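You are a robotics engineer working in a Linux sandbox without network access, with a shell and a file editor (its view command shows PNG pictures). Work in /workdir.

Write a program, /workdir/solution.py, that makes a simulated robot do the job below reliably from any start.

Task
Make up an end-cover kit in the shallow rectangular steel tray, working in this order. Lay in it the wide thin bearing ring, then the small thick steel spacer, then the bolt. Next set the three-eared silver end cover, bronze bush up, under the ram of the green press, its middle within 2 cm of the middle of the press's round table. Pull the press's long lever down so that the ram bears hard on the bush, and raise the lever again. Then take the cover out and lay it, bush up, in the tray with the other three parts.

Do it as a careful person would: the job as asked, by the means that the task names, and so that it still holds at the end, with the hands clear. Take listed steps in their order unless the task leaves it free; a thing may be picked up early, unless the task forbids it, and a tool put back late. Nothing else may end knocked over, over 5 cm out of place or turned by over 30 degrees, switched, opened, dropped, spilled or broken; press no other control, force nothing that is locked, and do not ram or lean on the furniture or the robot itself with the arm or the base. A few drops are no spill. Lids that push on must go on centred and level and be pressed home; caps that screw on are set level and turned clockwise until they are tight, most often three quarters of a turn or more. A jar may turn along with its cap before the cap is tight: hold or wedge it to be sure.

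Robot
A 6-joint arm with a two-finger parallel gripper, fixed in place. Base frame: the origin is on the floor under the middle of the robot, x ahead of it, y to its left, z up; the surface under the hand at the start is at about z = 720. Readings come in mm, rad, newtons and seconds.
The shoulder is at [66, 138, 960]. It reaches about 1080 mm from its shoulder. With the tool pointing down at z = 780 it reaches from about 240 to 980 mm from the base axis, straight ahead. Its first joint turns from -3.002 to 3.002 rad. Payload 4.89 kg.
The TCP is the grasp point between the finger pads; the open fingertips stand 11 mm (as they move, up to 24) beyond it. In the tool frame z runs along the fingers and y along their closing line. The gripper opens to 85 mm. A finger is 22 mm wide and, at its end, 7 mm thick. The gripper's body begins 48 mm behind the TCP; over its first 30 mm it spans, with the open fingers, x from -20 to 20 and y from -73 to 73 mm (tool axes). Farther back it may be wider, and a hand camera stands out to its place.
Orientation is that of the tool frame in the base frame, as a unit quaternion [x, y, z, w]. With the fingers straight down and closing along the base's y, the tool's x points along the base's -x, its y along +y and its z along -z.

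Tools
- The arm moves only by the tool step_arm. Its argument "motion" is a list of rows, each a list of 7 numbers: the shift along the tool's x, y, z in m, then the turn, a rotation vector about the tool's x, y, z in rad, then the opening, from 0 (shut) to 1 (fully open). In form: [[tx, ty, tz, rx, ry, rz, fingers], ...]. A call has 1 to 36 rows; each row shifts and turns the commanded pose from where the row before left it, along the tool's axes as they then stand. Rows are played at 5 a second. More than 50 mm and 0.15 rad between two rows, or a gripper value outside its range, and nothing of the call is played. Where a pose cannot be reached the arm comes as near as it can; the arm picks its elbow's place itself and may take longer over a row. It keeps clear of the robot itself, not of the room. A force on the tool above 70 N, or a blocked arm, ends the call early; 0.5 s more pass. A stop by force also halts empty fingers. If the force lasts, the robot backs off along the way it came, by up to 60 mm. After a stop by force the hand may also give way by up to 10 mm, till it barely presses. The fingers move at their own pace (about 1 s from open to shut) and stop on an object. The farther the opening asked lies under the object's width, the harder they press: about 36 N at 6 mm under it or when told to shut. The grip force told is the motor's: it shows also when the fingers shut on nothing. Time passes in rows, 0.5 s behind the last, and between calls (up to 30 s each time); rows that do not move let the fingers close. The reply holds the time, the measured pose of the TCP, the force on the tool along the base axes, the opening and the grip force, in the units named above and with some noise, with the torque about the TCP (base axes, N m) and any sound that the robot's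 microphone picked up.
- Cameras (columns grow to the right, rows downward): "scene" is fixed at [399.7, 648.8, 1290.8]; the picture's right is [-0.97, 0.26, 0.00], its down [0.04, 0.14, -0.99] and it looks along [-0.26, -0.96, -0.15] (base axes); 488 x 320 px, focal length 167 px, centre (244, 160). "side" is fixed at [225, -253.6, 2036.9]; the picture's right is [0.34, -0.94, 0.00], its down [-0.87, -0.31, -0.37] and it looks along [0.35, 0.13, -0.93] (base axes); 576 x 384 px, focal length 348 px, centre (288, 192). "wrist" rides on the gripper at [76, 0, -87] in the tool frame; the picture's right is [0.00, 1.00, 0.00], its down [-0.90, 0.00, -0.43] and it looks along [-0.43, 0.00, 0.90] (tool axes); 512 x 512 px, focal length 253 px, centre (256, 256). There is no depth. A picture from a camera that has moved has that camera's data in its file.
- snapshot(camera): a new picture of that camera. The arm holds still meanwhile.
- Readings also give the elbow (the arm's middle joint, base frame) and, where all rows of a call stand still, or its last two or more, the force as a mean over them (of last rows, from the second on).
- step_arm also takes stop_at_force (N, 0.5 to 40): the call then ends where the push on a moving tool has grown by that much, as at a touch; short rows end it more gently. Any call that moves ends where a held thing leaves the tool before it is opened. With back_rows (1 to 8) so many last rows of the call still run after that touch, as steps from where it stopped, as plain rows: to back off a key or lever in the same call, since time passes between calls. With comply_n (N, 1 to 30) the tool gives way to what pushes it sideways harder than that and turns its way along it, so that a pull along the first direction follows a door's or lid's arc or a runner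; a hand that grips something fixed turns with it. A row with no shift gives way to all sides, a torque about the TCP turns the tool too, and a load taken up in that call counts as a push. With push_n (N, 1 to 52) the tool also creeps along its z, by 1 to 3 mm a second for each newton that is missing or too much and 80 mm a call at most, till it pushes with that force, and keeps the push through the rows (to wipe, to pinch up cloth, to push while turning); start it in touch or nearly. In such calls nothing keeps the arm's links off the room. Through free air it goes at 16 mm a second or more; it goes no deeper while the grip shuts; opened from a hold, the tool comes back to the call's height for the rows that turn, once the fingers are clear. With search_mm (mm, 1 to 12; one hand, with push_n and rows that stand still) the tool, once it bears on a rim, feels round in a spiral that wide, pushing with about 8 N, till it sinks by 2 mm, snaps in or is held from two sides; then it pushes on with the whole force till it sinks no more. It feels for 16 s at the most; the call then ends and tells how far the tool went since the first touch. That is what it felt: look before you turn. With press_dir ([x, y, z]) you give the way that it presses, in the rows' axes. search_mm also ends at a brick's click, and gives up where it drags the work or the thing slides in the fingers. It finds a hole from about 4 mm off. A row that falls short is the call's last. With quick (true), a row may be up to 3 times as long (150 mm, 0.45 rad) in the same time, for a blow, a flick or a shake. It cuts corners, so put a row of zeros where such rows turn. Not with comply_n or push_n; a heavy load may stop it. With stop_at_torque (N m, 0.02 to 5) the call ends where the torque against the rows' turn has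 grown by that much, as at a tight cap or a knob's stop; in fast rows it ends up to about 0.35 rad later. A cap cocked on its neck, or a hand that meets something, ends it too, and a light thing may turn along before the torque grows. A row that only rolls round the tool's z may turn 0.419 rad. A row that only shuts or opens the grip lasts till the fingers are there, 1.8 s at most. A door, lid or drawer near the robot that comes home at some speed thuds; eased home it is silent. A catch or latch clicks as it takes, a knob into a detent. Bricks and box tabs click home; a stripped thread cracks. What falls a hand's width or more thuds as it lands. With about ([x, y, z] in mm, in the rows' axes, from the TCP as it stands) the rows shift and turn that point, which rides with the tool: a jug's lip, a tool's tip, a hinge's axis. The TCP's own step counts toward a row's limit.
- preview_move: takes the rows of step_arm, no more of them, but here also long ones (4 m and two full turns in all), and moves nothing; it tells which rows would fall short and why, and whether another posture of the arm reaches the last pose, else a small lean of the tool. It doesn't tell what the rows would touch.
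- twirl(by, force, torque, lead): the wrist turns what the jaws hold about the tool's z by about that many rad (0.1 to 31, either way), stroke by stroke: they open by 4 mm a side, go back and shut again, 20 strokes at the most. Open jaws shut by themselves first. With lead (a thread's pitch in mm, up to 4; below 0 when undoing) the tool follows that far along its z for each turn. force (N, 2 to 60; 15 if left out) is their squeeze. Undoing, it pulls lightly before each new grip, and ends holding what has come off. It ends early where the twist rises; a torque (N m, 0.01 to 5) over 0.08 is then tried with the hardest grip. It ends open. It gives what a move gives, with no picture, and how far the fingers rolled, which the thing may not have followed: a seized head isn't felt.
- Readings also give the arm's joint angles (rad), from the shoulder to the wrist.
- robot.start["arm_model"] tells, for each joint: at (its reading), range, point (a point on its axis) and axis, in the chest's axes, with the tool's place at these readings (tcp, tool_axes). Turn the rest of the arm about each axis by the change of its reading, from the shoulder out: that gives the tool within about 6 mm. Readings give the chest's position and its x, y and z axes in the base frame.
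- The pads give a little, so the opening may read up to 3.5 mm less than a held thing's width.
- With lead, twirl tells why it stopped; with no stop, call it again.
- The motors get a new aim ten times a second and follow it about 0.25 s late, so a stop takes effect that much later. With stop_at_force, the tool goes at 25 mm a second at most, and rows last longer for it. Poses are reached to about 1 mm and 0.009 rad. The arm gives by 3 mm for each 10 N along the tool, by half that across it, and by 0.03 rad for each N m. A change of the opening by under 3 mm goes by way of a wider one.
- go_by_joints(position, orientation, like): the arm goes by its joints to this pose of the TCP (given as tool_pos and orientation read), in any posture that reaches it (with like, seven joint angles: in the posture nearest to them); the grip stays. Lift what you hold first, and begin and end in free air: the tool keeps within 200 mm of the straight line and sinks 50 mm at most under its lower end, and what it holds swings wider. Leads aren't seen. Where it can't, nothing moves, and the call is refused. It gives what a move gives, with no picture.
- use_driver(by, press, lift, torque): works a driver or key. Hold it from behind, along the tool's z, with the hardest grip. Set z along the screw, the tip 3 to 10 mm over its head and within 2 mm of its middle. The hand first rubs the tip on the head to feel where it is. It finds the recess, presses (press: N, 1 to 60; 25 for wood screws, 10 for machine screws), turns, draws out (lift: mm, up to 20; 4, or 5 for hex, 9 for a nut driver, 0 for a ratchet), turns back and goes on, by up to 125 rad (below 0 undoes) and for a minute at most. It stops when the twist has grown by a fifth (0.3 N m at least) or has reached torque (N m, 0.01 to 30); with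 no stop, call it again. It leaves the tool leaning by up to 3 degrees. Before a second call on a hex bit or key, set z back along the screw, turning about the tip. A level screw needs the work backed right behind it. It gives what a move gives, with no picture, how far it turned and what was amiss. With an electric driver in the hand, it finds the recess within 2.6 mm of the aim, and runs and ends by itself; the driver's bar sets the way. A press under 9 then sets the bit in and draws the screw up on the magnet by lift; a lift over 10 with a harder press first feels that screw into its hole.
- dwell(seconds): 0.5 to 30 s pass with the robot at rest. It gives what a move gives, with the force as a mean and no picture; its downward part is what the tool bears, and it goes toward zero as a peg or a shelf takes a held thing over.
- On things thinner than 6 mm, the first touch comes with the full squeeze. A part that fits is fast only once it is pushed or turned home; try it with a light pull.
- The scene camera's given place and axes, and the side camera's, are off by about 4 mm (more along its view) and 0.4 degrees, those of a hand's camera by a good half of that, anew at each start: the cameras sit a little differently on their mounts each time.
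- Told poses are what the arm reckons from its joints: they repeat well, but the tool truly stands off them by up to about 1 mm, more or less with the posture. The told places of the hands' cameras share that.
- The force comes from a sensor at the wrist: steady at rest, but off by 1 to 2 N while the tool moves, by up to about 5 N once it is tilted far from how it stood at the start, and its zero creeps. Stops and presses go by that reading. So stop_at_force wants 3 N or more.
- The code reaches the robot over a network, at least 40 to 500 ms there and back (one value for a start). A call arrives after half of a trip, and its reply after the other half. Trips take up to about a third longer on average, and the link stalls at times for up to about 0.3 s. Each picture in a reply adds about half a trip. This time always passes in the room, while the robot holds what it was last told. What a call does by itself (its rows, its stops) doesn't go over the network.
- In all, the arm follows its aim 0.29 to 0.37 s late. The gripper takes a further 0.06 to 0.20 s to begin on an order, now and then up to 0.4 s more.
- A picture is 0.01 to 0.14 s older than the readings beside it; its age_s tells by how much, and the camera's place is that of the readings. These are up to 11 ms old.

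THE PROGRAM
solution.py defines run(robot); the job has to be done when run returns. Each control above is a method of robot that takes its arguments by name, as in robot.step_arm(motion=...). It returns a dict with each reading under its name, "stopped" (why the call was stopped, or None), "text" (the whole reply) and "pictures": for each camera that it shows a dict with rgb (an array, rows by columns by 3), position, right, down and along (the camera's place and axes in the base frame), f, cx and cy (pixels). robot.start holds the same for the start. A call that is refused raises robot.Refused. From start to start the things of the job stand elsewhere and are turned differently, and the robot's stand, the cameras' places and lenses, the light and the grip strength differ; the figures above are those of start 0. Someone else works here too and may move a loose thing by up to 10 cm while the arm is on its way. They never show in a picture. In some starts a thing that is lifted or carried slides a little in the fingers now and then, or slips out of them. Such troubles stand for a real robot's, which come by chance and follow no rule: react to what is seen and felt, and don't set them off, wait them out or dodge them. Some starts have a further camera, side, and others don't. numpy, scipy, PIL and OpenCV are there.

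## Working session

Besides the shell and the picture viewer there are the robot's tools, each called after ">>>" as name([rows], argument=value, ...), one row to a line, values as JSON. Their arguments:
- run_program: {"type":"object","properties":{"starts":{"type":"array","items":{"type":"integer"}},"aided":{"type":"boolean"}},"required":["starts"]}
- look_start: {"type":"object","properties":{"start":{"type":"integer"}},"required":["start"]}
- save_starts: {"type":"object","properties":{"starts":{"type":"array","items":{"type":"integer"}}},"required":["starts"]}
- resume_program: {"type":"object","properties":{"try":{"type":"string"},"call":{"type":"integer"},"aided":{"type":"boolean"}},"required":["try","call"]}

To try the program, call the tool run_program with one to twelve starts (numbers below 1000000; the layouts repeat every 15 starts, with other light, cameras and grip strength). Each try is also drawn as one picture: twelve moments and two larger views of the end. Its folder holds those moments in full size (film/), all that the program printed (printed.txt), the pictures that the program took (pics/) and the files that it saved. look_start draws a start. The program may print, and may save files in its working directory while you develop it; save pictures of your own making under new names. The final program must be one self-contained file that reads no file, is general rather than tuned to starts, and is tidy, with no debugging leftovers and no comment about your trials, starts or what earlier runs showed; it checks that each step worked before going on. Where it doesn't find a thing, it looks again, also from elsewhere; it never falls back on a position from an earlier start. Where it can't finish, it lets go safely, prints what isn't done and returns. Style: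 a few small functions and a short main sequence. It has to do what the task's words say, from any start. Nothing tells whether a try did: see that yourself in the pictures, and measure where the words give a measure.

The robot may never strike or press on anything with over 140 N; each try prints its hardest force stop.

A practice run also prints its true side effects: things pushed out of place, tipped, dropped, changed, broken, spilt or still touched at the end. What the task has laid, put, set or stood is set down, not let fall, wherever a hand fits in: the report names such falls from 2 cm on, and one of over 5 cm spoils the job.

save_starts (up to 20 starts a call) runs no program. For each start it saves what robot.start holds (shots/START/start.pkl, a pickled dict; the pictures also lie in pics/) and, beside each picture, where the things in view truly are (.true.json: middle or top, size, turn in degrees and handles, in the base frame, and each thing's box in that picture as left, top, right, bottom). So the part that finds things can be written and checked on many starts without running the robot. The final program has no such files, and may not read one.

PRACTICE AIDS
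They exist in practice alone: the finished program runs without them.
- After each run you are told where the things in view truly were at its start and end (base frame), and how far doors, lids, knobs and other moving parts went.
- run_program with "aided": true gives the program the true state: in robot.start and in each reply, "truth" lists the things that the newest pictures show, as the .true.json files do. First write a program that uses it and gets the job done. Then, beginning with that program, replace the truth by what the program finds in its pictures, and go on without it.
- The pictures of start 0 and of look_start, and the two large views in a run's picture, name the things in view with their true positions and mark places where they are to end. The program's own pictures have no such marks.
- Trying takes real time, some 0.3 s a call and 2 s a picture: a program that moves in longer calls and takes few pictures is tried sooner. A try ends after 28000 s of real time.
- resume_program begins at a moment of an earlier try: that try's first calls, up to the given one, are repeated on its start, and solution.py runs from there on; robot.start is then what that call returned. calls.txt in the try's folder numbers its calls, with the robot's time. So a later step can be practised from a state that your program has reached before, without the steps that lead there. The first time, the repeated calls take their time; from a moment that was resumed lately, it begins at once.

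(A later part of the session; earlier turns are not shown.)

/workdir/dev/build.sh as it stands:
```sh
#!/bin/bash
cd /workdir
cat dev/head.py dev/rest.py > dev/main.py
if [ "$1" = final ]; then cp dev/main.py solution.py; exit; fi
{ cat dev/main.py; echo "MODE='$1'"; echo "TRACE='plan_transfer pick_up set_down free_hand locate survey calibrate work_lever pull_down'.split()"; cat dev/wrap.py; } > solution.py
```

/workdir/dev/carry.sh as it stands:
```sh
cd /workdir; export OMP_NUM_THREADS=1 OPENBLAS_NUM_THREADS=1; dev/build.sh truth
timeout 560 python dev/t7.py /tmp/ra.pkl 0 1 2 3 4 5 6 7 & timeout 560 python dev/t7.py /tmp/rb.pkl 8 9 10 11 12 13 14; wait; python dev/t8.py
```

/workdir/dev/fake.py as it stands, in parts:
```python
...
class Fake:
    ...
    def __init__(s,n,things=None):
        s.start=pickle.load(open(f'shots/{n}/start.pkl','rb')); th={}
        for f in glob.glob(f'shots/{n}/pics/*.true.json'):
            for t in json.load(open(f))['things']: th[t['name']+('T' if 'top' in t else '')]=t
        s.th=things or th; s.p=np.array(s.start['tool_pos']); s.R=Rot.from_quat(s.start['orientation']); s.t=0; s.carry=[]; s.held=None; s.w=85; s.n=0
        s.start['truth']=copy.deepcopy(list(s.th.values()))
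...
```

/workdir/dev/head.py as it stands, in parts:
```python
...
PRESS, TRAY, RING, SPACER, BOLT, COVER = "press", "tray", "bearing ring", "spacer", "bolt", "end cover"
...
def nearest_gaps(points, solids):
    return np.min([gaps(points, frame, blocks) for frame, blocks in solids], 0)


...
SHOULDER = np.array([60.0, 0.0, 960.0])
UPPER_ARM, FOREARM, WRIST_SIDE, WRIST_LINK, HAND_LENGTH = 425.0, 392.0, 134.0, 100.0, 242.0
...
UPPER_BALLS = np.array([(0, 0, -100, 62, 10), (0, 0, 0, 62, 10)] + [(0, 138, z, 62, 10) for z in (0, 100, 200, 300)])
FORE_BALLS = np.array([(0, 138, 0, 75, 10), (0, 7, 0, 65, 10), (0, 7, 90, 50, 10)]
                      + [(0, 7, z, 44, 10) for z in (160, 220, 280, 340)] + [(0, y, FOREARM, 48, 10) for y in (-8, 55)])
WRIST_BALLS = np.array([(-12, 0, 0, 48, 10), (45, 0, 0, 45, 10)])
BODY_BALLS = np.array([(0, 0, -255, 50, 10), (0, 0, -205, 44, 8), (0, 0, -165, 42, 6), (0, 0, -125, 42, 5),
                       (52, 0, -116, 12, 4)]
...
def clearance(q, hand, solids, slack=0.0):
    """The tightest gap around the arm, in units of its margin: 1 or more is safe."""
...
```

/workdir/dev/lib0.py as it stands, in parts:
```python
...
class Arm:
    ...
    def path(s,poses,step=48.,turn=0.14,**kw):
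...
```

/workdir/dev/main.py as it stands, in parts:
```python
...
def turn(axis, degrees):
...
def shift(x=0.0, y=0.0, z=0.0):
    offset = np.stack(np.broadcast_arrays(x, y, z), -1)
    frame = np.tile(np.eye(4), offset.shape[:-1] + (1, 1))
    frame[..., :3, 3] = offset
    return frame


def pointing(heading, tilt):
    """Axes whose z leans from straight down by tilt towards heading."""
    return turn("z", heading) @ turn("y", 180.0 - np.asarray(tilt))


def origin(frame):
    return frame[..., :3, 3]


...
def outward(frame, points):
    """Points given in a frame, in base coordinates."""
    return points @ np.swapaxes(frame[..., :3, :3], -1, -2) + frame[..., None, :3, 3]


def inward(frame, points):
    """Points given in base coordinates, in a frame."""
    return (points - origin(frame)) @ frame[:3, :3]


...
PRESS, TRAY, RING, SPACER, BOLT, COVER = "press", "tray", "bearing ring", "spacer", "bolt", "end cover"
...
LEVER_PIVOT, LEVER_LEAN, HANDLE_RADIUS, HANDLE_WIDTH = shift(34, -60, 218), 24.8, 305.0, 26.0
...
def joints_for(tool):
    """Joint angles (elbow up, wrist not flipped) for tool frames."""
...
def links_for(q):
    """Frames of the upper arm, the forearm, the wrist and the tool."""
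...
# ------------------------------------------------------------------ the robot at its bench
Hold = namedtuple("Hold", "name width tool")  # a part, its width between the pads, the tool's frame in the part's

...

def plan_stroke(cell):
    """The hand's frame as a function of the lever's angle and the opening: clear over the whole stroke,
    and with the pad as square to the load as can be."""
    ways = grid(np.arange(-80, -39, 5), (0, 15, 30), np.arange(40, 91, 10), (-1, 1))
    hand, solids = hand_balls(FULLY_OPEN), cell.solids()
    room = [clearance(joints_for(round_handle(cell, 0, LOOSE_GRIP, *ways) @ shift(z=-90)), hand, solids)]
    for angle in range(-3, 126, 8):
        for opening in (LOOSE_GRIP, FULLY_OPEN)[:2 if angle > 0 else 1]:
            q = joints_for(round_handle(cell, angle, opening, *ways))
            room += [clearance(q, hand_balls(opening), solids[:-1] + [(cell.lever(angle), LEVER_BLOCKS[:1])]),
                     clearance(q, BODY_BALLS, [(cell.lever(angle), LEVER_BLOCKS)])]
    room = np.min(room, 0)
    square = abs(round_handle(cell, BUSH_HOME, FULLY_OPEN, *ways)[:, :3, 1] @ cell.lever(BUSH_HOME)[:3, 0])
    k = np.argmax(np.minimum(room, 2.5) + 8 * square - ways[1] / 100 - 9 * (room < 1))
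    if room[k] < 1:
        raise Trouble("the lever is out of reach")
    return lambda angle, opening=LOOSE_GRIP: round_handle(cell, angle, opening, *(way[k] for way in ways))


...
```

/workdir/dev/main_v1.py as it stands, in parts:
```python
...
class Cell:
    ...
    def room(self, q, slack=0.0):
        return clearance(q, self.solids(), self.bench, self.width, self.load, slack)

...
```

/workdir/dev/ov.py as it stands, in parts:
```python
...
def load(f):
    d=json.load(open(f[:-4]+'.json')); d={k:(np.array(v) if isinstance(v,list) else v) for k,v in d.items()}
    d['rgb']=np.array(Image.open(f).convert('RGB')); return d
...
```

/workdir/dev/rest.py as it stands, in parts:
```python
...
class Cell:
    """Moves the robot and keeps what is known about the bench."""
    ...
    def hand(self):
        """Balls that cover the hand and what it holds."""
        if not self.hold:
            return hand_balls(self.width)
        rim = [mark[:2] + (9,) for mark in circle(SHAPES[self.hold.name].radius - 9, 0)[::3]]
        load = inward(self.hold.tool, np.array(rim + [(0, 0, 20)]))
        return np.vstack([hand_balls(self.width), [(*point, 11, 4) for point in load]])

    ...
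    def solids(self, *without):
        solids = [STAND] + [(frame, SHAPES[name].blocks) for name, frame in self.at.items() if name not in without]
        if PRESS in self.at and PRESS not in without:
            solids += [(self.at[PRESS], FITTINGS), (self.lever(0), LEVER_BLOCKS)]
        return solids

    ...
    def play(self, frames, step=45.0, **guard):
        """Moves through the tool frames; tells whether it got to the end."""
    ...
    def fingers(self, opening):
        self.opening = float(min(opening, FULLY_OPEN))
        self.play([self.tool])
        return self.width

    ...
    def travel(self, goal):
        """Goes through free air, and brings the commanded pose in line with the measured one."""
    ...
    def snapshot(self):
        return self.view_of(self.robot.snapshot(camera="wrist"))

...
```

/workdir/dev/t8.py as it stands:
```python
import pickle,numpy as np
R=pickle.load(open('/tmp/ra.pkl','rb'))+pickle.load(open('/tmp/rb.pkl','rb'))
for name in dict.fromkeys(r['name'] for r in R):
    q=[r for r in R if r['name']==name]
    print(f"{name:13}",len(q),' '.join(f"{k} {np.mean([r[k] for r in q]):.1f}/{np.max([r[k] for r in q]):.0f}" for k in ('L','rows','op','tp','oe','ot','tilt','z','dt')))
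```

View /workdir/runs/018_start84/film/10_485s.png

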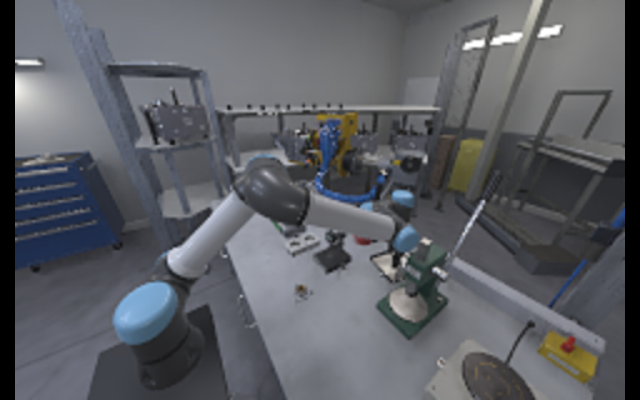

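```bash
cd /workdir; export OMP_NUM_THREADS=1; grep -n PLAN runs/014_start1/log.txt; cat > /tmp/a.py <<'E'
import sys; sys.path.insert(0,'dev')
from main import *
np.set_printoptions(suppress=True,precision=1,linewidth=200)
import pickle
def rep(tag,tool,press):
    q=joints_for(tool); L=links_for(q); f=L[1]
    print(tag,origin(tool),'q',np.round(q,2))
    for nm,p in dict(ramtop=[(x,y,328) for x in(-13,13) for y in (-13,13)],head=[(x,y,260) for x in(-28,105) for y in (-33,33)],col=[(150,25,260)]).items():
        print('   ',nm,inward(f,outward(press,np.array(p,float))).round().tolist())
    lv=press@LEVER_PIVOT@turn('y',LEVER_LEAN)
    print('    lever',inward(f,outward(lv,np.array([(0,0,z) for z in (0,100,200,350)],float))).round().tolist())
press=shift(780,-250,720)
rep('84a',shift(830,-114.6,783)@turn('z',-90+90)@pointing(0,0),press)
rep('84a stop',shift(824.4,-114.2,779.4)@pointing(0,0),press)
rep('84b stop',shift(827.9,-106.7,785.6)@pointing(0,0),press)
rep('84d 32N',shift(825,-108,760.9)@pointing(0,0),press)
rep('84d stop',shift(815.5,-104.3,753.9)@pointing(0,0),press)
P,C=pickle.load(open('runs/015_start48/rec.pkl','rb'))
press=C[-1]['at'][PRESS]
rep('48 from',P[21]['tool'],press); rep('48 to',P[22]['tool'],press)
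E
timeout 60 python /tmp/a.py; python - <<'E'
import pickle
r=pickle.load(open('/workdir/shots/0/start.pkl','rb'))
print(r.keys()); print(r['arm_model'])
E
```

```text
64:PLAN spacer w 42 tilt 30 from [ 278.4 -222.   720. ] 150 to [ 349.2 -310.   741. ] -60
92:PLAN spacer w 42 tilt 40 from [ 344.8 -314.9  741. ] 121 to [ 944.6 -268.3  723. ] -32
110:PLAN spacer w 42 tilt 40 from [ 344.6 -314.3  741. ] -59 to [ 944.1 -267.4  723. ] -32
128:PLAN spacer w 42 tilt 40 from [ 344.6 -314.3  741. ] -59 to [ 944.7 -267.5  723. ] -32
155:PLAN bolt w 10 tilt 0 from [462.  -60.3 720. ] -111 to [ 798.  -255.2  765. ] -32
183:PLAN bolt w 10 tilt 10 from [ 826.  -248.4  723. ] -12 to [ 840.9 -281.4  723. ] -32
215:PLAN bolt w 10 tilt 10 from [ 478.7 -138.   720. ] -42 to [ 958.8 -194.6  723. ] -17
242:PLAN end cover w 53 tilt 0 from [ 616.  -239.2  720. ] -30 to [ 800.5 -235.7  765. ] -32
270:PLAN end cover w 53 tilt 20 from [ 797.3 -246.5  740.7] 69 to [ 872.7 -227.6  723. ] -32
288:PLAN end cover w 53 tilt 10 from [ 796.8 -239.   730.6] 26 to [ 872.2 -221.7  723. ] -32
306:PLAN end cover w 53 tilt 10 from [ 794.7 -237.9  730.6] -52 to [ 871.5 -221.6  723. ] -32
328:PLAN end cover w 53 tilt 20 from [ 809.2 -231.8  740.7] -83 to [ 872.  -227.8  723. ] -32
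346:PLAN end cover w 53 tilt 20 from [ 809.  -232.5  740.7] -80 to [ 871.2 -227.9  723. ] -32
364:PLAN end cover w 53 tilt 10 from [ 811.9 -238.7  730.6] -65 to [ 872.1 -220.6  723. ] -32
386:PLAN end cover w 53 tilt 20 from [ 809.6 -231.4  740.7] -82 to [ 872.  -228.4  723. ] -32
404:PLAN end cover w 53 tilt 20 from [ 807.8 -238.   740.7] -34 to [ 871.2 -227.8  723. ] -32
431:PLAN bearing ring w 68 tilt 0 from [ 520.6 -373.3  720. ] -45 to [ 791.9 -268.4  765. ] -32
459:PLAN bearing ring w 68 tilt 0 from [ 784.6 -266.6  737. ] -65 to [ 529.2 -255.   720. ] -45
482:PLAN bearing ring w 68 tilt 0 from [ 529.2 -254.   720. ] -45 to [ 529.2 -310.   720. ] -45
505:PLAN bearing ring w 68 tilt 0 from [ 530.2 -309.   720. ] -45 to [ 529.2 -365.   720. ] -45
528:PLAN bearing ring w 68 tilt 0 from [ 530.2 -365.   720. ] -45 to [ 529.2 -420.   720. ] -60
551:PLAN bearing ring w 68 tilt 0 from [ 530.2 -419.   720. ] -60 to [ 484.2 -475.   720. ] -60
574:PLAN bearing ring w 68 tilt 0 from [ 485.2 -474.5  720. ] -60 to [ 439.2 -530.   720. ] -60
597:PLAN bearing ring w 68 tilt 0 from [ 439.7 -528.5  720. ] -60 to [ 439.2 -530.   720. ] -60
620:PLAN bearing ring w 68 tilt 0 from [ 440.7 -529.5  720. ] -60 to [ 439.2 -530.   720. ] -60
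643:PLAN bearing ring w 68 tilt 0 from [ 440.7 -530.   720. ] -60 to [ 439.2 -530.   720. ] -60
666:PLAN bearing ring w 68 tilt 0 from [ 439.7 -530.   720. ] -60 to [ 439.2 -530.   720. ] -60
687:PLAN spacer w 42 tilt 20 from [ 947.1 -269.5  723. ] -75 to [ 796.4 -257.3  765. ] -32
736:PLAN spacer w 42 tilt 40 from [ 788.7 -263.   741. ] -94 to [ 943.4 -267.3  723. ] -32
754:PLAN spacer w 42 tilt 40 from [ 789.2 -262.   741. ] -94 to [ 944.1 -268.7  723. ] -32
772:PLAN spacer w 42 tilt 40 from [ 788.6 -262.9  741. ] -95 to [ 944.  -268.9  723. ] -32
790:PLAN spacer w 42 tilt 40 from [ 788.6 -262.4  741. ] -95 to [ 944.1 -268.8  723. ] -32
808:PLAN spacer w 42 tilt 40 from [ 788.7 -263.1  741. ] -93 to [ 943.9 -269.   723. ] -32
826:PLAN spacer w 42 tilt 40 from [ 788.7 -263.1  741. ] -93 to [ 944.2 -268.6  723. ] -32
844:PLAN spacer w 42 tilt 40 from [ 788.6 -262.9  741. ] -95 to [ 944.  -268.8  723. ] -32
862:PLAN spacer w 42 tilt 40 from [ 788.7 -263.5  741. ] -94 to [ 944.2 -268.6  723. ] -32
880:PLAN spacer w 42 tilt 40 from [ 788.7 -262.5  741. ] -94 to [ 944.1 -268.8  723. ] -32
898:PLAN spacer w 42 tilt 40 from [ 788.7 -262.   741. ] -94 to [ 944.1 -268.7  723. ] -32
912:PLAN end cover w 53 tilt 10 from [ 873. -225.  723.] -45 to [ 626.4 -387.4  780. ] -45
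940:PLAN end cover w 53 tilt 20 from [ 612.7 -386.6  740.7] -143 to [ 871.4 -247.9  723. ] -32
967:PLAN bearing ring w 68 tilt 0 from [ 440.2 -529.5  720. ] -60 to [ 784.4 -260.8  791. ] -30
1006:PLAN bearing ring w 11 tilt 50 from [ 955.6 -303.8  754. ] -93 to [ 529.2 -310.   720. ] -45
1024:PLAN bearing ring w 11 tilt 40 from [ 993.6 -282.1  754. ] -92 to [ 960.2 -276.1  723. ] -16
1042:PLAN bearing ring w 11 tilt 50 from [ 954.9 -299.7  754. ] -98 to [ 529.2 -310.   720. ] -45
1060:PLAN bearing ring w 11 tilt 50 from [ 958.7 -306.8  754. ] -93 to [ 529.2 -310.   720. ] -45
1078:PLAN bearing ring w 11 tilt 40 from [ 994.1 -281.9  754. ] -92 to [ 959.7 -276.1  723. ] -17
1112:PLAN bearing ring w 68 tilt 40 from [ 950.1 -259.5  754. ] -91 to [ 961.6 -268.8  723. ] -32
1144:PLAN bearing ring w 68 tilt 40 from [ 767.4 -261.2  737. ] -9 to [ 961.6 -268.9  723. ] -32
1162:PLAN bearing ring w 68 tilt 40 from [ 768.4 -256.2  737. ] -7 to [ 960.1 -268.9  723. ] -32
1180:PLAN bearing ring w 68 tilt 40 from [ 769.4 -257.2  728.8] -1 to [ 959.9 -269.2  723. ] -32
84a [ 830.  -114.6  783. ] q [-0.3  0.9  1.2  2.1  1.6 -0.3]
    ramtop [[-65.0, -27.0, 455.0], [-60.0, -2.0, 448.0], [-77.0, -18.0, 476.0], [-73.0, 6.0, 469.0]]
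    head [[-2.0, -50.0, 483.0], [9.0, 12.0, 465.0], [-67.0, -8.0, 591.0], [-56.0, 54.0, 573.0]]
    col [[-80.0, 61.0, 612.0]]
    lever [[-1.0, -56.0, 562.0], [-99.0, -43.0, 550.0], [-197.0, -30.0, 537.0], [-345.0, -10.0, 518.0]]
84a stop [ 824.4 -114.2  779.4] q [-0.3  0.9  1.2  2.1  1.6 -0.3]
    ramtop [[-72.0, -25.0, 457.0], [-67.0, -1.0, 450.0], [-85.0, -17.0, 477.0], [-80.0, 8.0, 470.0]]
    head [[-10.0, -49.0, 486.0], [1.0, 14.0, 468.0], [-77.0, -7.0, 593.0], [-66.0, 56.0, 575.0]]
    col [[-90.0, 62.0, 613.0]]
    lever [[-10.0, -55.0, 565.0], [-108.0, -42.0, 551.0], [-206.0, -28.0, 536.0], [-353.0, -8.0, 515.0]]
84b stop [ 827.9 -106.7  785.6] q [-0.3  0.9  1.2  2.1  1.6 -0.3]
    ramtop [[-64.0, -33.0, 458.0], [-60.0, -9.0, 452.0], [-77.0, -25.0, 480.0], [-73.0, -1.0, 473.0]]
    head [[-2.0, -57.0, 487.0], [9.0, 6.0, 469.0], [-67.0, -16.0, 595.0], [-57.0, 47.0, 578.0]]
    col [[-80.0, 53.0, 616.0]]
    lever [[-0.0, -64.0, 566.0], [-99.0, -51.0, 553.0], [-197.0, -38.0, 540.0], [-345.0, -19.0, 521.0]]
84d 32N [ 825.  -108.   760.9] q [-0.3  0.9  1.2  2.2  1.6 -0.3]
    ramtop [[-89.0, -31.0, 444.0], [-85.0, -7.0, 437.0], [-103.0, -23.0, 465.0], [-98.0, 1.0, 458.0]]
    head [[-28.0, -55.0, 475.0], [-17.0, 8.0, 458.0], [-99.0, -14.0, 580.0], [-87.0, 49.0, 563.0]]
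    col [[-112.0, 55.0, 601.0]]
    lever [[-31.0, -61.0, 554.0], [-128.0, -49.0, 537.0], [-226.0, -36.0, 520.0], [-372.0, -16.0, 493.0]]
84d stop [ 815.5 -104.3  753.9] q [-0.3  0.9  1.3  2.2  1.6 -0.3]
    ramtop [[-102.0, -32.0, 445.0], [-98.0, -7.0, 439.0], [-117.0, -24.0, 465.0], [-112.0, 1.0, 459.0]]
    head [[-42.0, -56.0, 478.0], [-31.0, 7.0, 462.0], [-116.0, -15.0, 581.0], [-104.0, 48.0, 564.0]]
    col [[-131.0, 55.0, 601.0]]
    lever [[-48.0, -62.0, 557.0], [-145.0, -49.0, 537.0], [-242.0, -36.0, 516.0], [-387.0, -17.0, 485.0]]
48 from [ 606.4 -700.8  971.3] q [-1.2  1.1  0.3  1.4  1.2  1.1]
    ramtop [[158.0, 40.0, 421.0], [157.0, 65.0, 412.0], [161.0, 50.0, 445.0], [159.0, 74.0, 436.0]]
    head [[224.0, 16.0, 406.0], [222.0, 78.0, 383.0], [239.0, 64.0, 529.0], [236.0, 126.0, 506.0]]
    col [[242.0, 135.0, 550.0]]
    lever [[274.0, 14.0, 468.0], [189.0, 29.0, 518.0], [103.0, 44.0, 568.0], [-25.0, 67.0, 642.0]]
48 to [ 632.2 -722.9  844.7] q [-1.1  1.1  0.9  2.2  1.4  2.2]
    ramtop [[-31.0, -10.0, 463.0], [-28.0, 15.0, 456.0], [-39.0, -2.0, 487.0], [-36.0, 23.0, 479.0]]
    head [[36.0, -34.0, 478.0], [43.0, 29.0, 459.0], [-5.0, 7.0, 598.0], [1.0, 70.0, 579.0]]
    col [[-14.0, 76.0, 622.0]]
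    lever [[54.0, -41.0, 555.0], [-45.0, -28.0, 563.0], [-144.0, -15.0, 571.0], [-292.0, 4.0, 583.0]]
dict_keys(['stopped', 'text', 't', 'tool_pos', 'orientation', 'force', 'torque', 'gripper_width', 'grasp_force', 'joint angles', 'elbow', 'chest position', 'chest axes', 'pictures', 'arm_model'])
{'at': [-0.0452, -0.16581, 0.0, 0.93672, 0.77126, 1.57045, -0.04468], 'range': [[-2.96706, 2.96706], [-1.65806, 1.95477], [0.0, 0.0], [0.03491, 2.86234], [-1.15192, 4.76475], [-2.96706, 2.96706], [-3.05433, 3.05433]], 'point': [[60.0, 0.0, 0.0], [66.2, 137.9, 0.0], [66.2, 137.9, 0.0], [-9.7, 10.2, 419.2], [263.1, -2.2, 700.4], [268.8, 124.7, 700.4], [368.8, 120.2, 600.4]], 'axis': [[0.0, 0.0, 1.0], [0.0452, 0.999, 0.0], [0.0, 0.0, 0.0], [0.0452, 0.999, 0.0], [-0.0452, -0.999, 0.0], [-0.999, 0.0452, -0.0003], [0.0003, 0.0004, -1.0]], 'slides': [False, False, False, False, False, False, False], 'tcp': [368.8, 120.3, 458.3], 'tool_axes': [[-1.0, 0.0005, -0.0003], [0.0005, 1.0, 0.0004], [0.0003, 0.0004, -1.0]]}
```

```bash
cd /workdir; cat > dev/probe_arm.py <<'E'

def run(robot):
    np.set_printoptions(suppress=True, precision=1, linewidth=200)
    cell = Cell(robot)
    press = shift(780, -250, 720)
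    cell.at[PRESS] = press
    cell.at[TRAY] = shift(949, -78, 720) @ turn('z', 81)
    cell.fingers(20)
    def tool_at(w, tilt=0.0, head=0.0):
        w = outward(press, np.array([w], float))[0]
        d = w - SHOULDER; q1 = np.arctan2(d[1], d[0]) - np.arcsin(7 / np.hypot(d[0], d[1]))
        left = np.array([-np.sin(q1), np.cos(q1), 0])
        t = pointing(np.degrees(q1) + head, tilt); z = t[:3, 2]
        link = np.cross(z, left); link /= np.linalg.norm(link)
        t = t.copy(); t[:3, 3] = w + 127 * left + 100 * link + 242 * z
        return t
    def probe(tag, a, b, tilt=0.0, head=0.0):
        a, b = np.array(a, float), np.array(b, float)
        try:
            cell.travel(tool_at(a, tilt, head))
        except Trouble as e:
            print(tag, 'no way', e); return
        if 'leant' in cell.reading['text']: print(tag, 'leant on the way')
        n = min(45, int(np.linalg.norm(b - a) / 2.5))
        hit = None
        for k in range(1, n + 1):
            w = a + (b - a) * k / n
            ok = cell.play([tool_at(w, tilt, head)], 5)
            r = cell.reading
            if not ok or 'leant' in r['text'] or np.linalg.norm(r['force']) > 8:
                hit = w; break
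        line = [l for l in cell.reading['text'].split('\n') if 'leant' in l or 'stopped' in l or 'reach' in l]
        print(tag, 'W', w, 'hit' if hit is not None else 'none', line, 'F', cell.reading['force'], 'q', cell.reading['joint angles'])
        if tag in ('fwd300', 'down'):
            robot.snapshot(camera='scene')
        cell.play([tool_at(a, tilt, head)], 10)
    probe('fwd300', (-140, 60, 300), (-50, 28, 300))
    probe('fwd340', (-140, 48, 340), (-35, 12, 340))
    probe('fwd380', (-120, 41, 380), (-10, 3, 380))
    probe('fwd230', (-150, 60, 260), (-60, 28, 260))
    probe('down', (0, 0, 440), (0, 0, 340), 30, 90)
    probe('down-40', (-40, 14, 440), (-40, 14, 330), 30, 90)
    probe('side300', (-10, 160, 300), (-10, 60, 300), 30, 90)
    probe('side340', (-10, 150, 345), (-10, 45, 345), 30, 90)
    probe('fwd y50', (-150, 0, 320), (-55, -32, 320), 60, 90)
    probe('down y70', (-22, -66, 440), (-22, -66, 340), 60, 90)
E
cat dev/head.py dev/rest.py dev/probe_arm.py > solution.py; export OMP_NUM_THREADS=1; sed -n 1,60p dev/t2.py
```

```text
import sys,time; sys.path.insert(0,'dev'); sys.path.insert(0,'.')
import solution as S, fake, numpy as np, io, contextlib
for n in map(int,sys.argv[1:]):
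    S.LOG.clear(); S.KNOWN.clear(); S.PICS.clear(); t=time.time(); f=fake.Fake(n); o=io.StringIO()
    with contextlib.redirect_stdout(o): S.run(f)
    print(n,'|'.join(l[5:].split(' from')[0].replace('bearing ','').replace('end ','').replace(' tilt','').replace(' w','') for l in S.LOG if l.startswith('PLAN')),'calls',f.n,'pics',len(S.PICS),'t',round(f.t),round(time.time()-t),'zmax',[round(max(c[3] for c in f.carry if c[0]==k)-720) for k in dict.fromkeys(c[0] for c in f.carry)],' '.join(dict.fromkeys(o.getvalue().split('\n')))[:200])
```

>>> run_program(starts=[84], aided=true)

```text
start 84: the program ran to its end; ended at 241 s after 198 calls; force stops 0; side effects: none; picture: runs/019_start84/film.png
truly, at the start (base frame, mm): bearing outer ring middle [488.0, -276.0, 728.0], turned 156.0 degrees; steel drip tray middle [949.0, -78.0, 732.0], turned -99.0 degrees; steel spacer middle [646.0, -155.0, 729.0], turned 150.0 degrees; bolt middle [335.0, -205.0, 729.0], turned -100.0 degrees; bearing end cover middle [485.0, 40.0, 730.0], turned 180.0 degrees; arbor press table top [780.0, -250.0, 760.0], turned -90.0 degrees; press lever middle [883.0, -309.0, 1086.0], turned to -0.0 degrees (shut 0.0, open 118.0); steel drip tray top [949.0, -78.0, 723.0], turned -99.0 degrees
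truly, at the end (base frame, mm): bearing outer ring middle [488.0, -276.0, 728.0], turned 156.0 degrees; steel drip tray middle [949.0, -78.0, 732.0], turned -99.0 degrees; steel spacer middle [646.0, -155.0, 729.0], turned 150.0 degrees; bolt middle [335.0, -205.0, 729.0], turned -100.0 degrees; bearing end cover middle [485.0, 40.0, 730.0], turned 180.0 degrees; arbor press table top [780.0, -250.0, 760.0], turned -90.0 degrees; press lever middle [883.0, -309.0, 1086.0], turned to -0.0 degrees (shut 0.0, open 118.0); steel drip tray top [949.0, -78.0, 723.0], turned -99.0 degrees; press ram middle [780.0, -250.0, 926.0], slid to -0.0 (shut 0.0, open 45.0); red degreaser wick tin middle [950.0, 157.0, 744.0], turned -90.0 degrees; gauge lifting lever middle [695.0, 76.0, 858.0], turned to -0.0 degrees (shut 0.0, open 60.0)
truly, parts that move: press lever turns from 0 (shut) to 118 (open) degrees: -0 at the start, -0 to -0 on the way, -0 at the end; press ram slides from 0 (shut) to 45 (open) mm: 0 at the start, 0 to 0 on the way, -0 at the end; gauge lifting lever turns from 0 (shut) to 60 (open) degrees: -0 at the start, -0 to -0 on the way, -0 at the end; gauge plunger slides from 0 (shut) to 37 (open) mm: -0 at the start, -0 to -0 on the way, -0 at the end; bronze bush slides from 0 (shut) to 11 (open) mm: 0 at the start, 0 to 0 on the way, 0 at the end; safety gear drawer slides from 0 (shut) to 360 (open) mm: 0 at the start, 0 to 0 on the way, 0 at the end; black clamp lever turns from 0 (shut) to 90 (open) degrees: 0 at the start, 0 to 0 on the way, 0 at the end; red swing brake lever turns from 0 (shut) to 90 (open) degrees: 0 at the start, 0 to 0 on the way, 0 at the end
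fwd300 W [-85.5  40.6 300. ] hit ['the forearm leant on something, up to 11 N'] F [-0.6, -0.6, -0.6] q [-0.326, 0.901, 0.0, 1.215, 2.115, 1.573, 0.003]
fwd340 W [-75.6  25.9 340. ] hit ['the forearm leant on something, up to 62 N'] F [-0.3, -0.3, -0.3] q [-0.346, 0.885, 0.0, 1.14, 2.019, 1.573, 0.002]
fwd380 W [-56.4  19.  380. ] hit ['the forearm leant on something, up to 6 N'] F [-0.5, -1.0, 0.0] q [-0.346, 0.894, 0.0, 1.002, 1.897, 1.573, 0.003]
fwd230 W [-147.6   59.2  260. ] hit [] F [-3.5, -1.5, 25.0] q [-0.332, 0.826, 0.0, 1.478, 2.309, 1.578, 0.009]
down no way the arm was stopped on its way
down-40 W [-40.   14.  387.5] hit ['the forearm leant on something, up to 13 N'] F [0.4, -0.5, 1.3] q [-0.344, 0.934, 0.0, 0.906, 1.843, 1.047, -1.566]
side300 W [-10.  80. 300.] hit ['the forearm leant on something, up to 7 N'] F [0.6, -0.1, 0.5] q [-0.241, 1.051, 0.0, 0.918, 1.97, 1.049, -1.569]
side340 W [-10.  70. 345.] hit ['the forearm leant on something, up to 6 N'] F [0.3, 0.0, 1.2] q [-0.257, 1.007, 0.0, 0.88, 1.888, 1.051, -1.566]
fwd y50 W [-147.6   -0.8  320. ] hit ['the wrist leant on something, up to 11 N'] F [-0.1, -0.6, 2.7] q [-0.424, 0.787, 0.0, 1.379, 2.159, 0.52, -1.576]
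down y70 leant on the way
down y70 W [-22.  -66.  407.5] hit ['the wrist leant on something, up to 12 N'] F [0.7, -2.0, 2.2] q [-0.435, 1.089, 0.0, 0.559, 1.635, 0.52, -1.585]
```

```bash
cd /workdir; python - <<'E'
s=open('dev/head.py').read()
old=s[s.index("FORE_BALLS = "):s.index("WRIST_BALLS = ")]
new='''FORE_BALLS = np.array([(0, 138, 0, 75, 10), (0, 65, FOREARM, 48, 10)]
                      + [(0, 7, z, 63, 10) for z in np.linspace(0, FOREARM + 9, 9)])
'''
open('dev/head.py','w').write(s.replace(old,new))
E
cat > dev/probe_arm.py <<'E'

def run(robot):
    np.set_printoptions(suppress=True, precision=1, linewidth=200)
    cell = Cell(robot)
    press = shift(693, 269, 720) @ turn('z', 45)
    cell.at[PRESS] = press
    cell.at[TRAY] = shift(523, 345, 720) @ turn('z', 135)
    cell.fingers(20)
    ram = outward(press, np.array([(0., 0, 328)]))[0]
    def tool_at(v, head, tilt):
        d = v - SHOULDER; q1 = np.arctan2(d[1], d[0]) - np.arcsin(134 / np.hypot(d[0], d[1]))
        left = np.array([-np.sin(q1), np.cos(q1), 0])
        t = pointing(np.degrees(q1) + head, tilt).copy(); z = t[:3, 2]
        link = np.cross(z, left); link /= np.linalg.norm(link)
        t[:3, 3] = v + 100 * link + 242 * z
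        return t
    d = ram - SHOULDER; A = turn('z', np.degrees(np.arctan2(d[1], d[0]) - np.arcsin(134 / np.hypot(d[0], d[1]))))[:3, :3]
    def probe(tag, a, b, head, tilt):
        a, b = ram + A @ np.array(a, float), ram + A @ np.array(b, float)
        n = min(45, int(np.linalg.norm(b - a) / 2))
        first = tool_at(a, head, tilt)
        if clearance(joints_for(first), cell.hand(), cell.solids()) < 0.5:
            print(tag, 'start not clear'); return
        try:
            cell.travel(first)
        except Trouble as e:
            print(tag, 'no way', e); return
        if 'leant' in cell.reading['text']: print(tag, 'leant on the way')
        hit = None
        for k in range(1, n + 1):
            t = tool_at(a + (b - a) * k / n, head, tilt)
            ok = cell.play([t], 5)
            r = cell.reading
            if not ok or 'leant' in r['text'] or np.linalg.norm(r['force']) > 10:
                hit = k; break
        line = [l for l in cell.reading['text'].split('\n') if 'leant' in l or 'stopped' in l or 'reach' in l]
        q = joints_for(t); L = links_for(q)
        g = [float((nearest_gaps(outward(f, b_[:, :3]), cell.solids()) - b_[:, 3]).min().round(1)) for f, b_ in zip(L[1:], (FORE_BALLS, WRIST_BALLS, cell.hand()))]
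        print(tag, 'hit' if hit else 'none', line, 'F', cell.reading['force'], 'model gaps', g, 'ram in wrist', inward(L[2], ram), 'fore', inward(L[1], ram), 'tool', inward(L[3], ram))
        cell.play([first], 10)
    probe('cap down', (0, 0, 90), (0, 0, 30), 50, 90)
    probe('cap down back', (-40, 0, 90), (-40, 0, 10), 50, 90)
    probe('cap down left', (0, -40, 90), (0, -40, 10), 50, 90)
    probe('cap down mid', (0, 50, 90), (0, 50, 20), 50, 90)
    probe('front', (-100, 0, -20), (-40, 0, -20), 50, 90)
    probe('under V', (0, 0, 90), (0, 0, 30), 90, 65)
    probe('under V back', (30, 0, 90), (30, 0, 20), 90, 65)
    probe('under link', (-50, 0, 100), (-50, 0, 30), 90, 65)
    probe('under w3', (-100, 20, 110), (-100, 20, 30), 90, 65)
    probe('left side', (0, -110, -15), (0, -45, -15), 0, 120)
    probe('mid fore', (90, 140, 100), (90, 140, 10), 90, 65)
E
cat dev/head.py dev/rest.py dev/probe_arm.py > solution.py; export OMP_NUM_THREADS=1; timeout 200 python - <<'E'
import sys; sys.path.insert(0,'dev'); sys.path.insert(0,'.')
import solution as S, fake
S.run(fake.Fake(11))
E
```

```text
cap down none [] F [0, 0, 0] model gaps [11.3, -30.0, 36.6] ram in wrist [-30.   0.   0.] fore [ 27.3 134.  404.5] tool [ 130.    0. -242.]
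cap down back none [] F [0, 0, 0] model gaps [15.4, -25.7, 54.0] ram in wrist [-10.  -0. -40.] fore [-12.2 134.  431.4] tool [ 110.   -30.6 -216.3]
cap down left start not clear
cap down mid none [] F [0, 0, 0] model gaps [-27.3, -14.8, 72.4] ram in wrist [-20.  -49.9   3.7] fore [ 19.7  84.1 396.9] tool [ 120.   -29.2 -282.6]
front none [] F [0, 0, 0] model gaps [14.6, -25.7, 36.7] ram in wrist [ 20.  -0. -40.] fore [-39.1 134.  413.7] tool [  80.   -30.6 -216.3]
under V start not clear
under V back start not clear
under link none [] F [0, 0, 0] model gaps [27.1, -15.0, -6.8] ram in wrist [ 50.   0. -30.] fore [  0.8 134.  450.3] tool [  27.2   50.  -229.3]
under w3 none [] F [0, 0, 0] model gaps [52.1, 5.9, -14.5] ram in wrist [ 99.2 -23.5 -30. ] fore [-31.3 110.5 490.9] tool [  37.1    0.8 -250.6]
left side none [] F [0, 0, 0] model gaps [40.5, -18.9, 30.7] ram in wrist [14.5 44.9 -4.9] fore [-11.5 178.9 381.9] tool [  85.5   44.9 -237.1]
mid fore start not clear
```

```bash
cd /workdir; sed -i "s/probe('cap down left', (0, -40, 90), (0, -40, 10), 50, 90)/probe('cap down left', (-20, -35, 90), (-20, -35, 10), 65, 100)/; s/probe('under V', (0, 0, 90), (0, 0, 30), 90, 65)/probe('under V', (0, 0, 90), (0, 0, 30), 80, 40)/; s/probe('under V back', (30, 0, 90), (30, 0, 20), 90, 65)/probe('under V back', (25, 10, 90), (25, 10, 20), 80, 50)/; s/probe('mid fore', (90, 140, 100), (90, 140, 10), 90, 65)/probe('mid fore', (70, 130, 100), (70, 130, 10), 60, 50)/" dev/probe_arm.py; cat dev/head.py dev/rest.py dev/probe_arm.py > solution.py; export OMP_NUM_THREADS=1; timeout 200 python - <<'E'
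import sys; sys.path.insert(0,'dev'); sys.path.insert(0,'.')
import solution as S, fake
S.run(fake.Fake(11))
E
```

```text
cap down none [] F [0, 0, 0] model gaps [11.3, -30.0, 36.6] ram in wrist [-30.   0.   0.] fore [ 27.3 134.  404.5] tool [ 130.    0. -242.]
cap down back none [] F [0, 0, 0] model gaps [15.4, -25.7, 54.0] ram in wrist [-10.  -0. -40.] fore [-12.2 134.  431.4] tool [ 110.   -30.6 -216.3]
cap down left none [] F [0, 0, 0] model gaps [40.8, -27.2, 67.3] ram in wrist [-16.2  36.  -12.8] fore [ -0.3 170.  412.7] tool [ 110.6  -36.1 -204.1]
cap down mid none [] F [0, 0, 0] model gaps [-27.3, -14.8, 72.4] ram in wrist [-20.  -49.9   3.7] fore [ 19.7  84.1 396.9] tool [ 120.   -29.2 -282.6]
front none [] F [0, 0, 0] model gaps [14.6, -25.7, 36.7] ram in wrist [ 20.  -0. -40.] fore [-39.1 134.  413.7] tool [  80.   -30.6 -216.3]
under V start not clear
under V back start not clear
under link none [] F [0, 0, 0] model gaps [27.1, -15.0, -6.8] ram in wrist [ 50.   0. -30.] fore [  0.8 134.  450.3] tool [  27.2   50.  -229.3]
under w3 none [] F [0, 0, 0] model gaps [52.1, 5.9, -14.5] ram in wrist [ 99.2 -23.5 -30. ] fore [-31.3 110.5 490.9] tool [  37.1    0.8 -250.6]
left side none [] F [0, 0, 0] model gaps [40.5, -18.9, 30.7] ram in wrist [14.5 44.9 -4.9] fore [-11.5 178.9 381.9] tool [  85.5   44.9 -237.1]
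mid fore start not clear
```

>>> run_program(starts=[71], aided=true)

```text
start 71: the program ran to its end; ended at 211 s after 187 calls; force stops 0; side effects: none; picture: runs/020_start71/film.png
truly, at the start (base frame, mm): bearing outer ring middle [523.0, -120.0, 728.0], turned -49.0 degrees; steel drip tray middle [523.0, 345.0, 732.0], turned 135.0 degrees; steel spacer middle [554.0, 65.0, 729.0], turned 151.0 degrees; bolt middle [282.0, 250.0, 729.0], turned 163.0 degrees; bearing end cover middle [469.0, 130.0, 730.0], turned 41.0 degrees; arbor press table top [693.0, 269.0, 760.0], turned -45.0 degrees; press lever middle [807.0, 300.0, 1086.0], turned to -0.0 degrees (shut 0.0, open 118.0); steel drip tray top [523.0, 345.0, 723.0], turned 135.0 degrees
truly, at the end (base frame, mm): bearing outer ring middle [523.0, -120.0, 728.0], turned -49.0 degrees; steel drip tray middle [523.0, 345.0, 732.0], turned 135.0 degrees; steel spacer middle [554.0, 65.0, 729.0], turned 151.0 degrees; bolt middle [282.0, 250.0, 729.0], turned 163.0 degrees; bearing end cover middle [469.0, 130.0, 730.0], turned 41.0 degrees; arbor press table top [693.0, 269.0, 760.0], turned -45.0 degrees; press lever middle [807.0, 300.0, 1086.0], turned to -0.0 degrees (shut 0.0, open 118.0); steel drip tray top [523.0, 345.0, 723.0], turned 135.0 degrees; press ram middle [693.0, 269.0, 926.0], slid to 0.0 (shut 0.0, open 45.0)
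truly, parts that move: press lever turns from 0 (shut) to 118 (open) degrees: -0 at the start, -0 to -0 on the way, -0 at the end; press ram slides from 0 (shut) to 45 (open) mm: 0 at the start, 0 to 0 on the way, 0 at the end; gauge lifting lever turns from 0 (shut) to 60 (open) degrees: -0 at the start, -0 to -0 on the way, -0 at the end; gauge plunger slides from 0 (shut) to 37 (open) mm: -0 at the start, -0 to -0 on the way, -0 at the end
cap down hit ['the forearm leant on something, up to 5 N'] F [3.2, 1.6, 0.4] model gaps [29.3, -2.0, 32.8] ram in wrist [-58.   0.   0.] fore [ 53.9 134.  413.4] tool [ 158.   -0. -242.]
cap down back hit ['the forearm leant on something, up to 12 N'] F [3.4, 2.2, 0.4] model gaps [36.0, 1.3, 53.4] ram in wrist [-56.   0. -40.] fore [ 32.6 134.  452.6] tool [ 156.   -30.6 -216.3]
cap down left hit ['the forearm leant on something, up to 6 N'] F [3.0, 2.1, 0.3] model gaps [56.5, 1.5, 85.6] ram in wrist [-58.6  36.    4.9] fore [ 43.3 170.  431.9] tool [ 155.9  -36.1 -212. ]
cap down mid hit ['the forearm leant on something, up to 12 N'] F [2.3, 1.9, 0.8] model gaps [8.3, 6.5, 83.6] ram in wrist [-56.  -49.9   3.7] fore [ 53.8  84.1 408.1] tool [ 156.   -29.2 -282.6]
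front hit ['the forearm leant on something, up to 9 N'] F [2.7, 2.0, 0.3] model gaps [39.7, 3.3, 46.4] ram in wrist [ 20.  -0. -76.] fore [-62.7 134.  439.4] tool [  80.   -58.2 -193.1]
under V start not clear
under V back start not clear
under link hit ['the wrist leant on something, up to 6 N'] F [0.9, 1.0, 0.2] model gaps [30.6, -7.0, -6.8] ram in wrist [ 50.   0. -38.] fore [  8.7 134.  454.2] tool [  34.4   50.  -225.9]
under w3 hit ['the wrist leant on something, up to 6 N'] F [0.7, 1.1, -0.3] model gaps [54.8, 11.0, -6.5] ram in wrist [ 99.2 -23.5 -38. ] fore [-23.  110.5 495.8] tool [  44.4    0.8 -247.2]
left side hit ['the forearm leant on something, up to 7 N'] F [3.8, 1.1, 1.7] model gaps [53.9, -3.1, 44.5] ram in wrist [15.8 61.  -2.7] fore [-10.1 195.  379.6] tool [  84.2   61.  -239.3]
mid fore start not clear
```

```bash
cd /workdir; python - <<'E'
s=open('dev/head.py').read()
old=s[s.index("FORE_BALLS = "):s.index("BODY_BALLS = ")]
new='''FORE_BALLS = np.array([(0, 138, 0, 75, 10)] + [(0, 7, z, 63, 10) for z in np.linspace(0, FOREARM + 9, 9)])
WRIST_BALLS = np.array([(0, -90, 0, 62, 10), (0, -45, 0, 62, 10), (0, 0, 0, 65, 10), (55, 0, 0, 43, 10)])
'''
open('dev/head.py','w').write(s.replace(old,new))
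E
timeout 570 bash dev/carry.sh 2>&1 | tail; cat dev/t7.py
```

```text
bearing ring  15 L 546.9/991 rows 23.5/37 op 29.1/144 tp 0.0/0 oe 12.0/84 ot 206.1/224 tilt 2.4/7 z 48.2/51 dt 0.4/1
spacer        15 L 554.8/719 rows 25.1/36 op 9.9/148 tp 0.0/0 oe 3.5/52 ot 170.4/200 tilt 2.3/9 z 48.8/57 dt 0.3/1
bolt          15 L 456.1/613 rows 22.2/30 op 0.0/0 tp 0.0/0 oe 0.0/0 ot 103.7/140 tilt 2.3/5 z 49.2/65 dt 0.3/1
end cover     30 L 360.3/563 rows 20.2/37 op 0.0/0 tp 13.2/124 oe 3.9/76 ot 67.5/176 tilt 3.0/13 z 55.0/55 dt 0.2/0
import sys,time; sys.path.insert(0,'dev'); sys.path.insert(0,'.')
import solution as S, fake, numpy as np, io, contextlib, pickle
REC=[]
_route=S.route; _travel=S.Cell.travel; cur=[None]
def travel(self,goal):
    cur[0]=self; return _travel(self,goal)
def route(start,goal,*a,**k):
    t=time.time(); out=_route(start,goal,*a,**k); c=cur[0]
    if c.hold:
        P=np.array([start,*out])@np.linalg.inv(c.hold.tool); p=S.origin(P); d=np.linalg.norm(np.diff(p,axis=0),axis=1)
        s=np.r_[0,np.cumsum(d)]; u=np.arange(0,s[-1],4); pp=np.stack([np.interp(u,s,p[:,i]) for i in range(3)],1); g=pp*(1,1,0)+(0,0,722)
        R=S.SHAPES[c.hold.name].radius
        parts=[(f,S.SHAPES[n].blocks) for n,f in c.at.items() if n in S.PARTS and not S.in_tray(c,f)]
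        op=(S.nearest_gaps(g,parts)<R+10).sum()*4 if parts else 0
        tp=[(f,S.SHAPES[n].blocks) for n,f in c.at.items() if n in S.PARTS and S.in_tray(c,f)]; tp=(S.nearest_gaps(g+(0,0,3),tp)<R).sum()*4 if tp else 0
        oe=(S.nearest_gaps(g,c.solids(S.TRAY,*S.PARTS))<R+10).sum()*4
        ot=(S.gaps(g,c.at[S.TRAY],[(-85,85,-105,105,0,25,0)])<R+10).sum()*4
        REC.append(dict(n=N,name=c.hold.name,L=s[-1],rows=len(out),op=op,tp=tp,oe=oe,ot=ot,tilt=np.degrees(np.arccos(P[:,2,2].clip(-1,1))).max(),z=p[:,2].max()-720,dt=time.time()-t,p=p,at=dict(c.at)))
    return out
S.route=route; S.Cell.travel=travel
for N in map(int,sys.argv[2:]):
    S.LOG.clear(); S.KNOWN.clear(); S.PICS.clear(); o=io.StringIO()
    with contextlib.redirect_stdout(o): S.run(fake.Fake(N))
    if o.getvalue().strip()!='The kit is made up.': print(N,o.getvalue()[:200])
pickle.dump(REC,open(sys.argv[1],'wb'))
```

```bash
cd /workdir; export OMP_NUM_THREADS=1 OPENBLAS_NUM_THREADS=1; (timeout 500 python dev/t2.py 0 1 2 3 4 5 6 7 > /tmp/o1 & timeout 500 python dev/t2.py 8 9 10 11 12 13 14 > /tmp/o2; wait); cat /tmp/o1 /tmp/o2
cat > /tmp/b.py <<'E'
import sys,re; sys.path.insert(0,'dev')
import numpy as np, pickle, glob, json
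src=open('dev/main.py').read().replace("    if room[k] < 1:\n","    print('room',round(room[k],2),'square',round(square[k],2),[int(w[k]) for w in ways],'n ok',(room>=1).sum())\n    if room[k] < 1:\n")
for tag,s in (('new',src),('old',open('dev/head_v6.py').read()+src[src.index('Hold = namedtuple'):])):
    G={}; exec(s,G); import fake
    print(tag)
    for n in range(15):
        f=fake.Fake(n); cell=G['Cell'](f)
        for p in glob.glob(f'shots/{n}/pics/*.true.json'):
            T=json.load(open(p)); T=T if isinstance(T,list) else T.get('things',T)
            for t in T:
                if t['name']=='arbor press table': cell.at['press']=G['shift'](t['top'][0],t['top'][1],720)@G['turn']('z',t['yaw']+90)
        if 'press' in cell.at: print(n,end=' '); G['plan_stroke'](cell)
E
timeout 300 python /tmp/b.py
```

```text
0 ring 68 10|spacer 42 20|bolt 10 30|cover 53 50|cover 53 50 calls 135 pics 44 t 264 29 zmax [69, 75, 77, 87] The kit is made up. 
1 ring 68 10|spacer 42 30|bolt 10 0|cover 53 50|cover 53 50 calls 135 pics 44 t 257 29 zmax [69, 75, 92, 87] The kit is made up. 
2 ring 68 0|spacer 42 20|bolt 10 0|cover 53 50|cover 53 50 calls 134 pics 44 t 250 28 zmax [67, 75, 75, 87] The kit is made up. 
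3 ring 68 20|spacer 42 0|bolt 10 0|cover 53 50|cover 53 50 calls 133 pics 44 t 244 24 zmax [70, 73, 75, 87] The kit is made up. 
4 ring 68 10|spacer 42 20|bolt 10 0|cover 53 50|cover 53 50 calls 133 pics 44 t 242 29 zmax [69, 75, 75, 87] The kit is made up. 
5 ring 68 10|spacer 42 20|bolt 10 10|cover 53 50|cover 53 50 calls 133 pics 44 t 250 28 zmax [69, 75, 76, 87] The kit is made up. 
6 ring 68 10|spacer 42 20|bolt 10 10|cover 53 50|cover 53 50 calls 134 pics 44 t 247 29 zmax [69, 75, 76, 87] The kit is made up. 
7 ring 68 10|spacer 42 20|bolt 10 0|cover 53 50|cover 53 50 calls 133 pics 44 t 249 29 zmax [72, 85, 75, 87] The kit is made up. 
8 ring 68 20|spacer 42 30|bolt 10 0|cover 53 50|cover 53 50 calls 134 pics 44 t 256 22 zmax [70, 75, 75, 87] The kit is made up. 
9 ring 68 20|spacer 42 30|bolt 10 30|cover 53 50|cover 53 50 calls 134 pics 44 t 263 27 zmax [70, 75, 77, 87] The kit is made up. 
10 ring 68 0|spacer 42 0|bolt 10 0|cover 53 50|cover 53 50 calls 134 pics 44 t 243 31 zmax [67, 73, 75, 87] The kit is made up. 
11 ring 68 0|spacer 42 0|bolt 10 20|cover 53 50|cover 53 50 calls 133 pics 44 t 233 41 zmax [67, 75, 77, 87] The kit is made up. 
12 ring 68 10|spacer 42 30|bolt 10 0|cover 53 50|cover 53 50 calls 134 pics 44 t 253 29 zmax [69, 75, 75, 87] The kit is made up. 
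13 ring 68 0|spacer 42 20|bolt 10 50|cover 53 50|cover 53 50 calls 133 pics 44 t 252 27 zmax [67, 75, 74, 87] The kit is made up. 
14 ring 68 0|spacer 42 20|bolt 10 10|cover 53 50|cover 53 50 calls 134 pics 44 t 238 32 zmax [67, 75, 76, 87] The kit is made up. 
new
0 room 1.96 square 0.95 [-65, 15, 70, -1] n ok 41
1 room 2.36 square 0.95 [-75, 15, 70, -1] n ok 60
2 room 2.45 square 0.95 [-70, 15, 70, -1] n ok 50
3 room 2.53 square 0.95 [-60, 15, 70, -1] n ok 31
4 room 2.45 square 0.95 [-70, 15, 70, -1] n ok 50
5 room 2.36 square 0.95 [-75, 15, 70, -1] n ok 60
6 room 2.1 square 0.95 [-70, 15, 70, -1] n ok 46
7 room 2.69 square 0.95 [-80, 15, 70, -1] n ok 53
8 room 2.59 square 0.95 [-70, 30, 70, -1] n ok 27
9 room 2.27 square 0.95 [-65, 15, 70, -1] n ok 48
10 room 2.36 square 0.95 [-75, 15, 70, -1] n ok 60
11 room 2.74 square 0.88 [-75, 15, 60, -1] n ok 30
12 room 2.1 square 0.95 [-70, 15, 70, -1] n ok 46
13 room 2.45 square 0.95 [-70, 15, 70, -1] n ok 50
14 room 2.53 square 0.95 [-80, 30, 70, -1] n ok 47
old
0 room 2.71 square 0.95 [-60, 15, 70, -1] n ok 52
1 room 2.3 square 1.0 [-45, 0, 80, -1] n ok 82
2 room 2.27 square 1.0 [-45, 0, 80, -1] n ok 67
3 room 2.26 square 1.0 [-45, 0, 80, -1] n ok 35
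4 room 2.27 square 1.0 [-45, 0, 80, -1] n ok 67
5 room 2.3 square 1.0 [-45, 0, 80, -1] n ok 82
6 room 3.09 square 0.95 [-65, 15, 70, -1] n ok 58
7 room 2.35 square 1.0 [-45, 0, 80, -1] n ok 66
8 room 2.29 square 1.0 [-45, 0, 80, -1] n ok 36
9 room 2.67 square 0.95 [-55, 0, 70, -1] n ok 55
10 room 2.3 square 1.0 [-45, 0, 80, -1] n ok 82
11 room 2.76 square 0.95 [-70, 15, 70, -1] n ok 44
12 room 3.09 square 0.95 [-65, 15, 70, -1] n ok 58
13 room 2.27 square 1.0 [-45, 0, 80, -1] n ok 67
14 room 2.71 square 0.95 [-60, 0, 70, -1] n ok 70
```

```bash
cd /workdir; dev/build.sh vision; cp dev/head.py dev/head_v7.py
```

```text
(no output)
```

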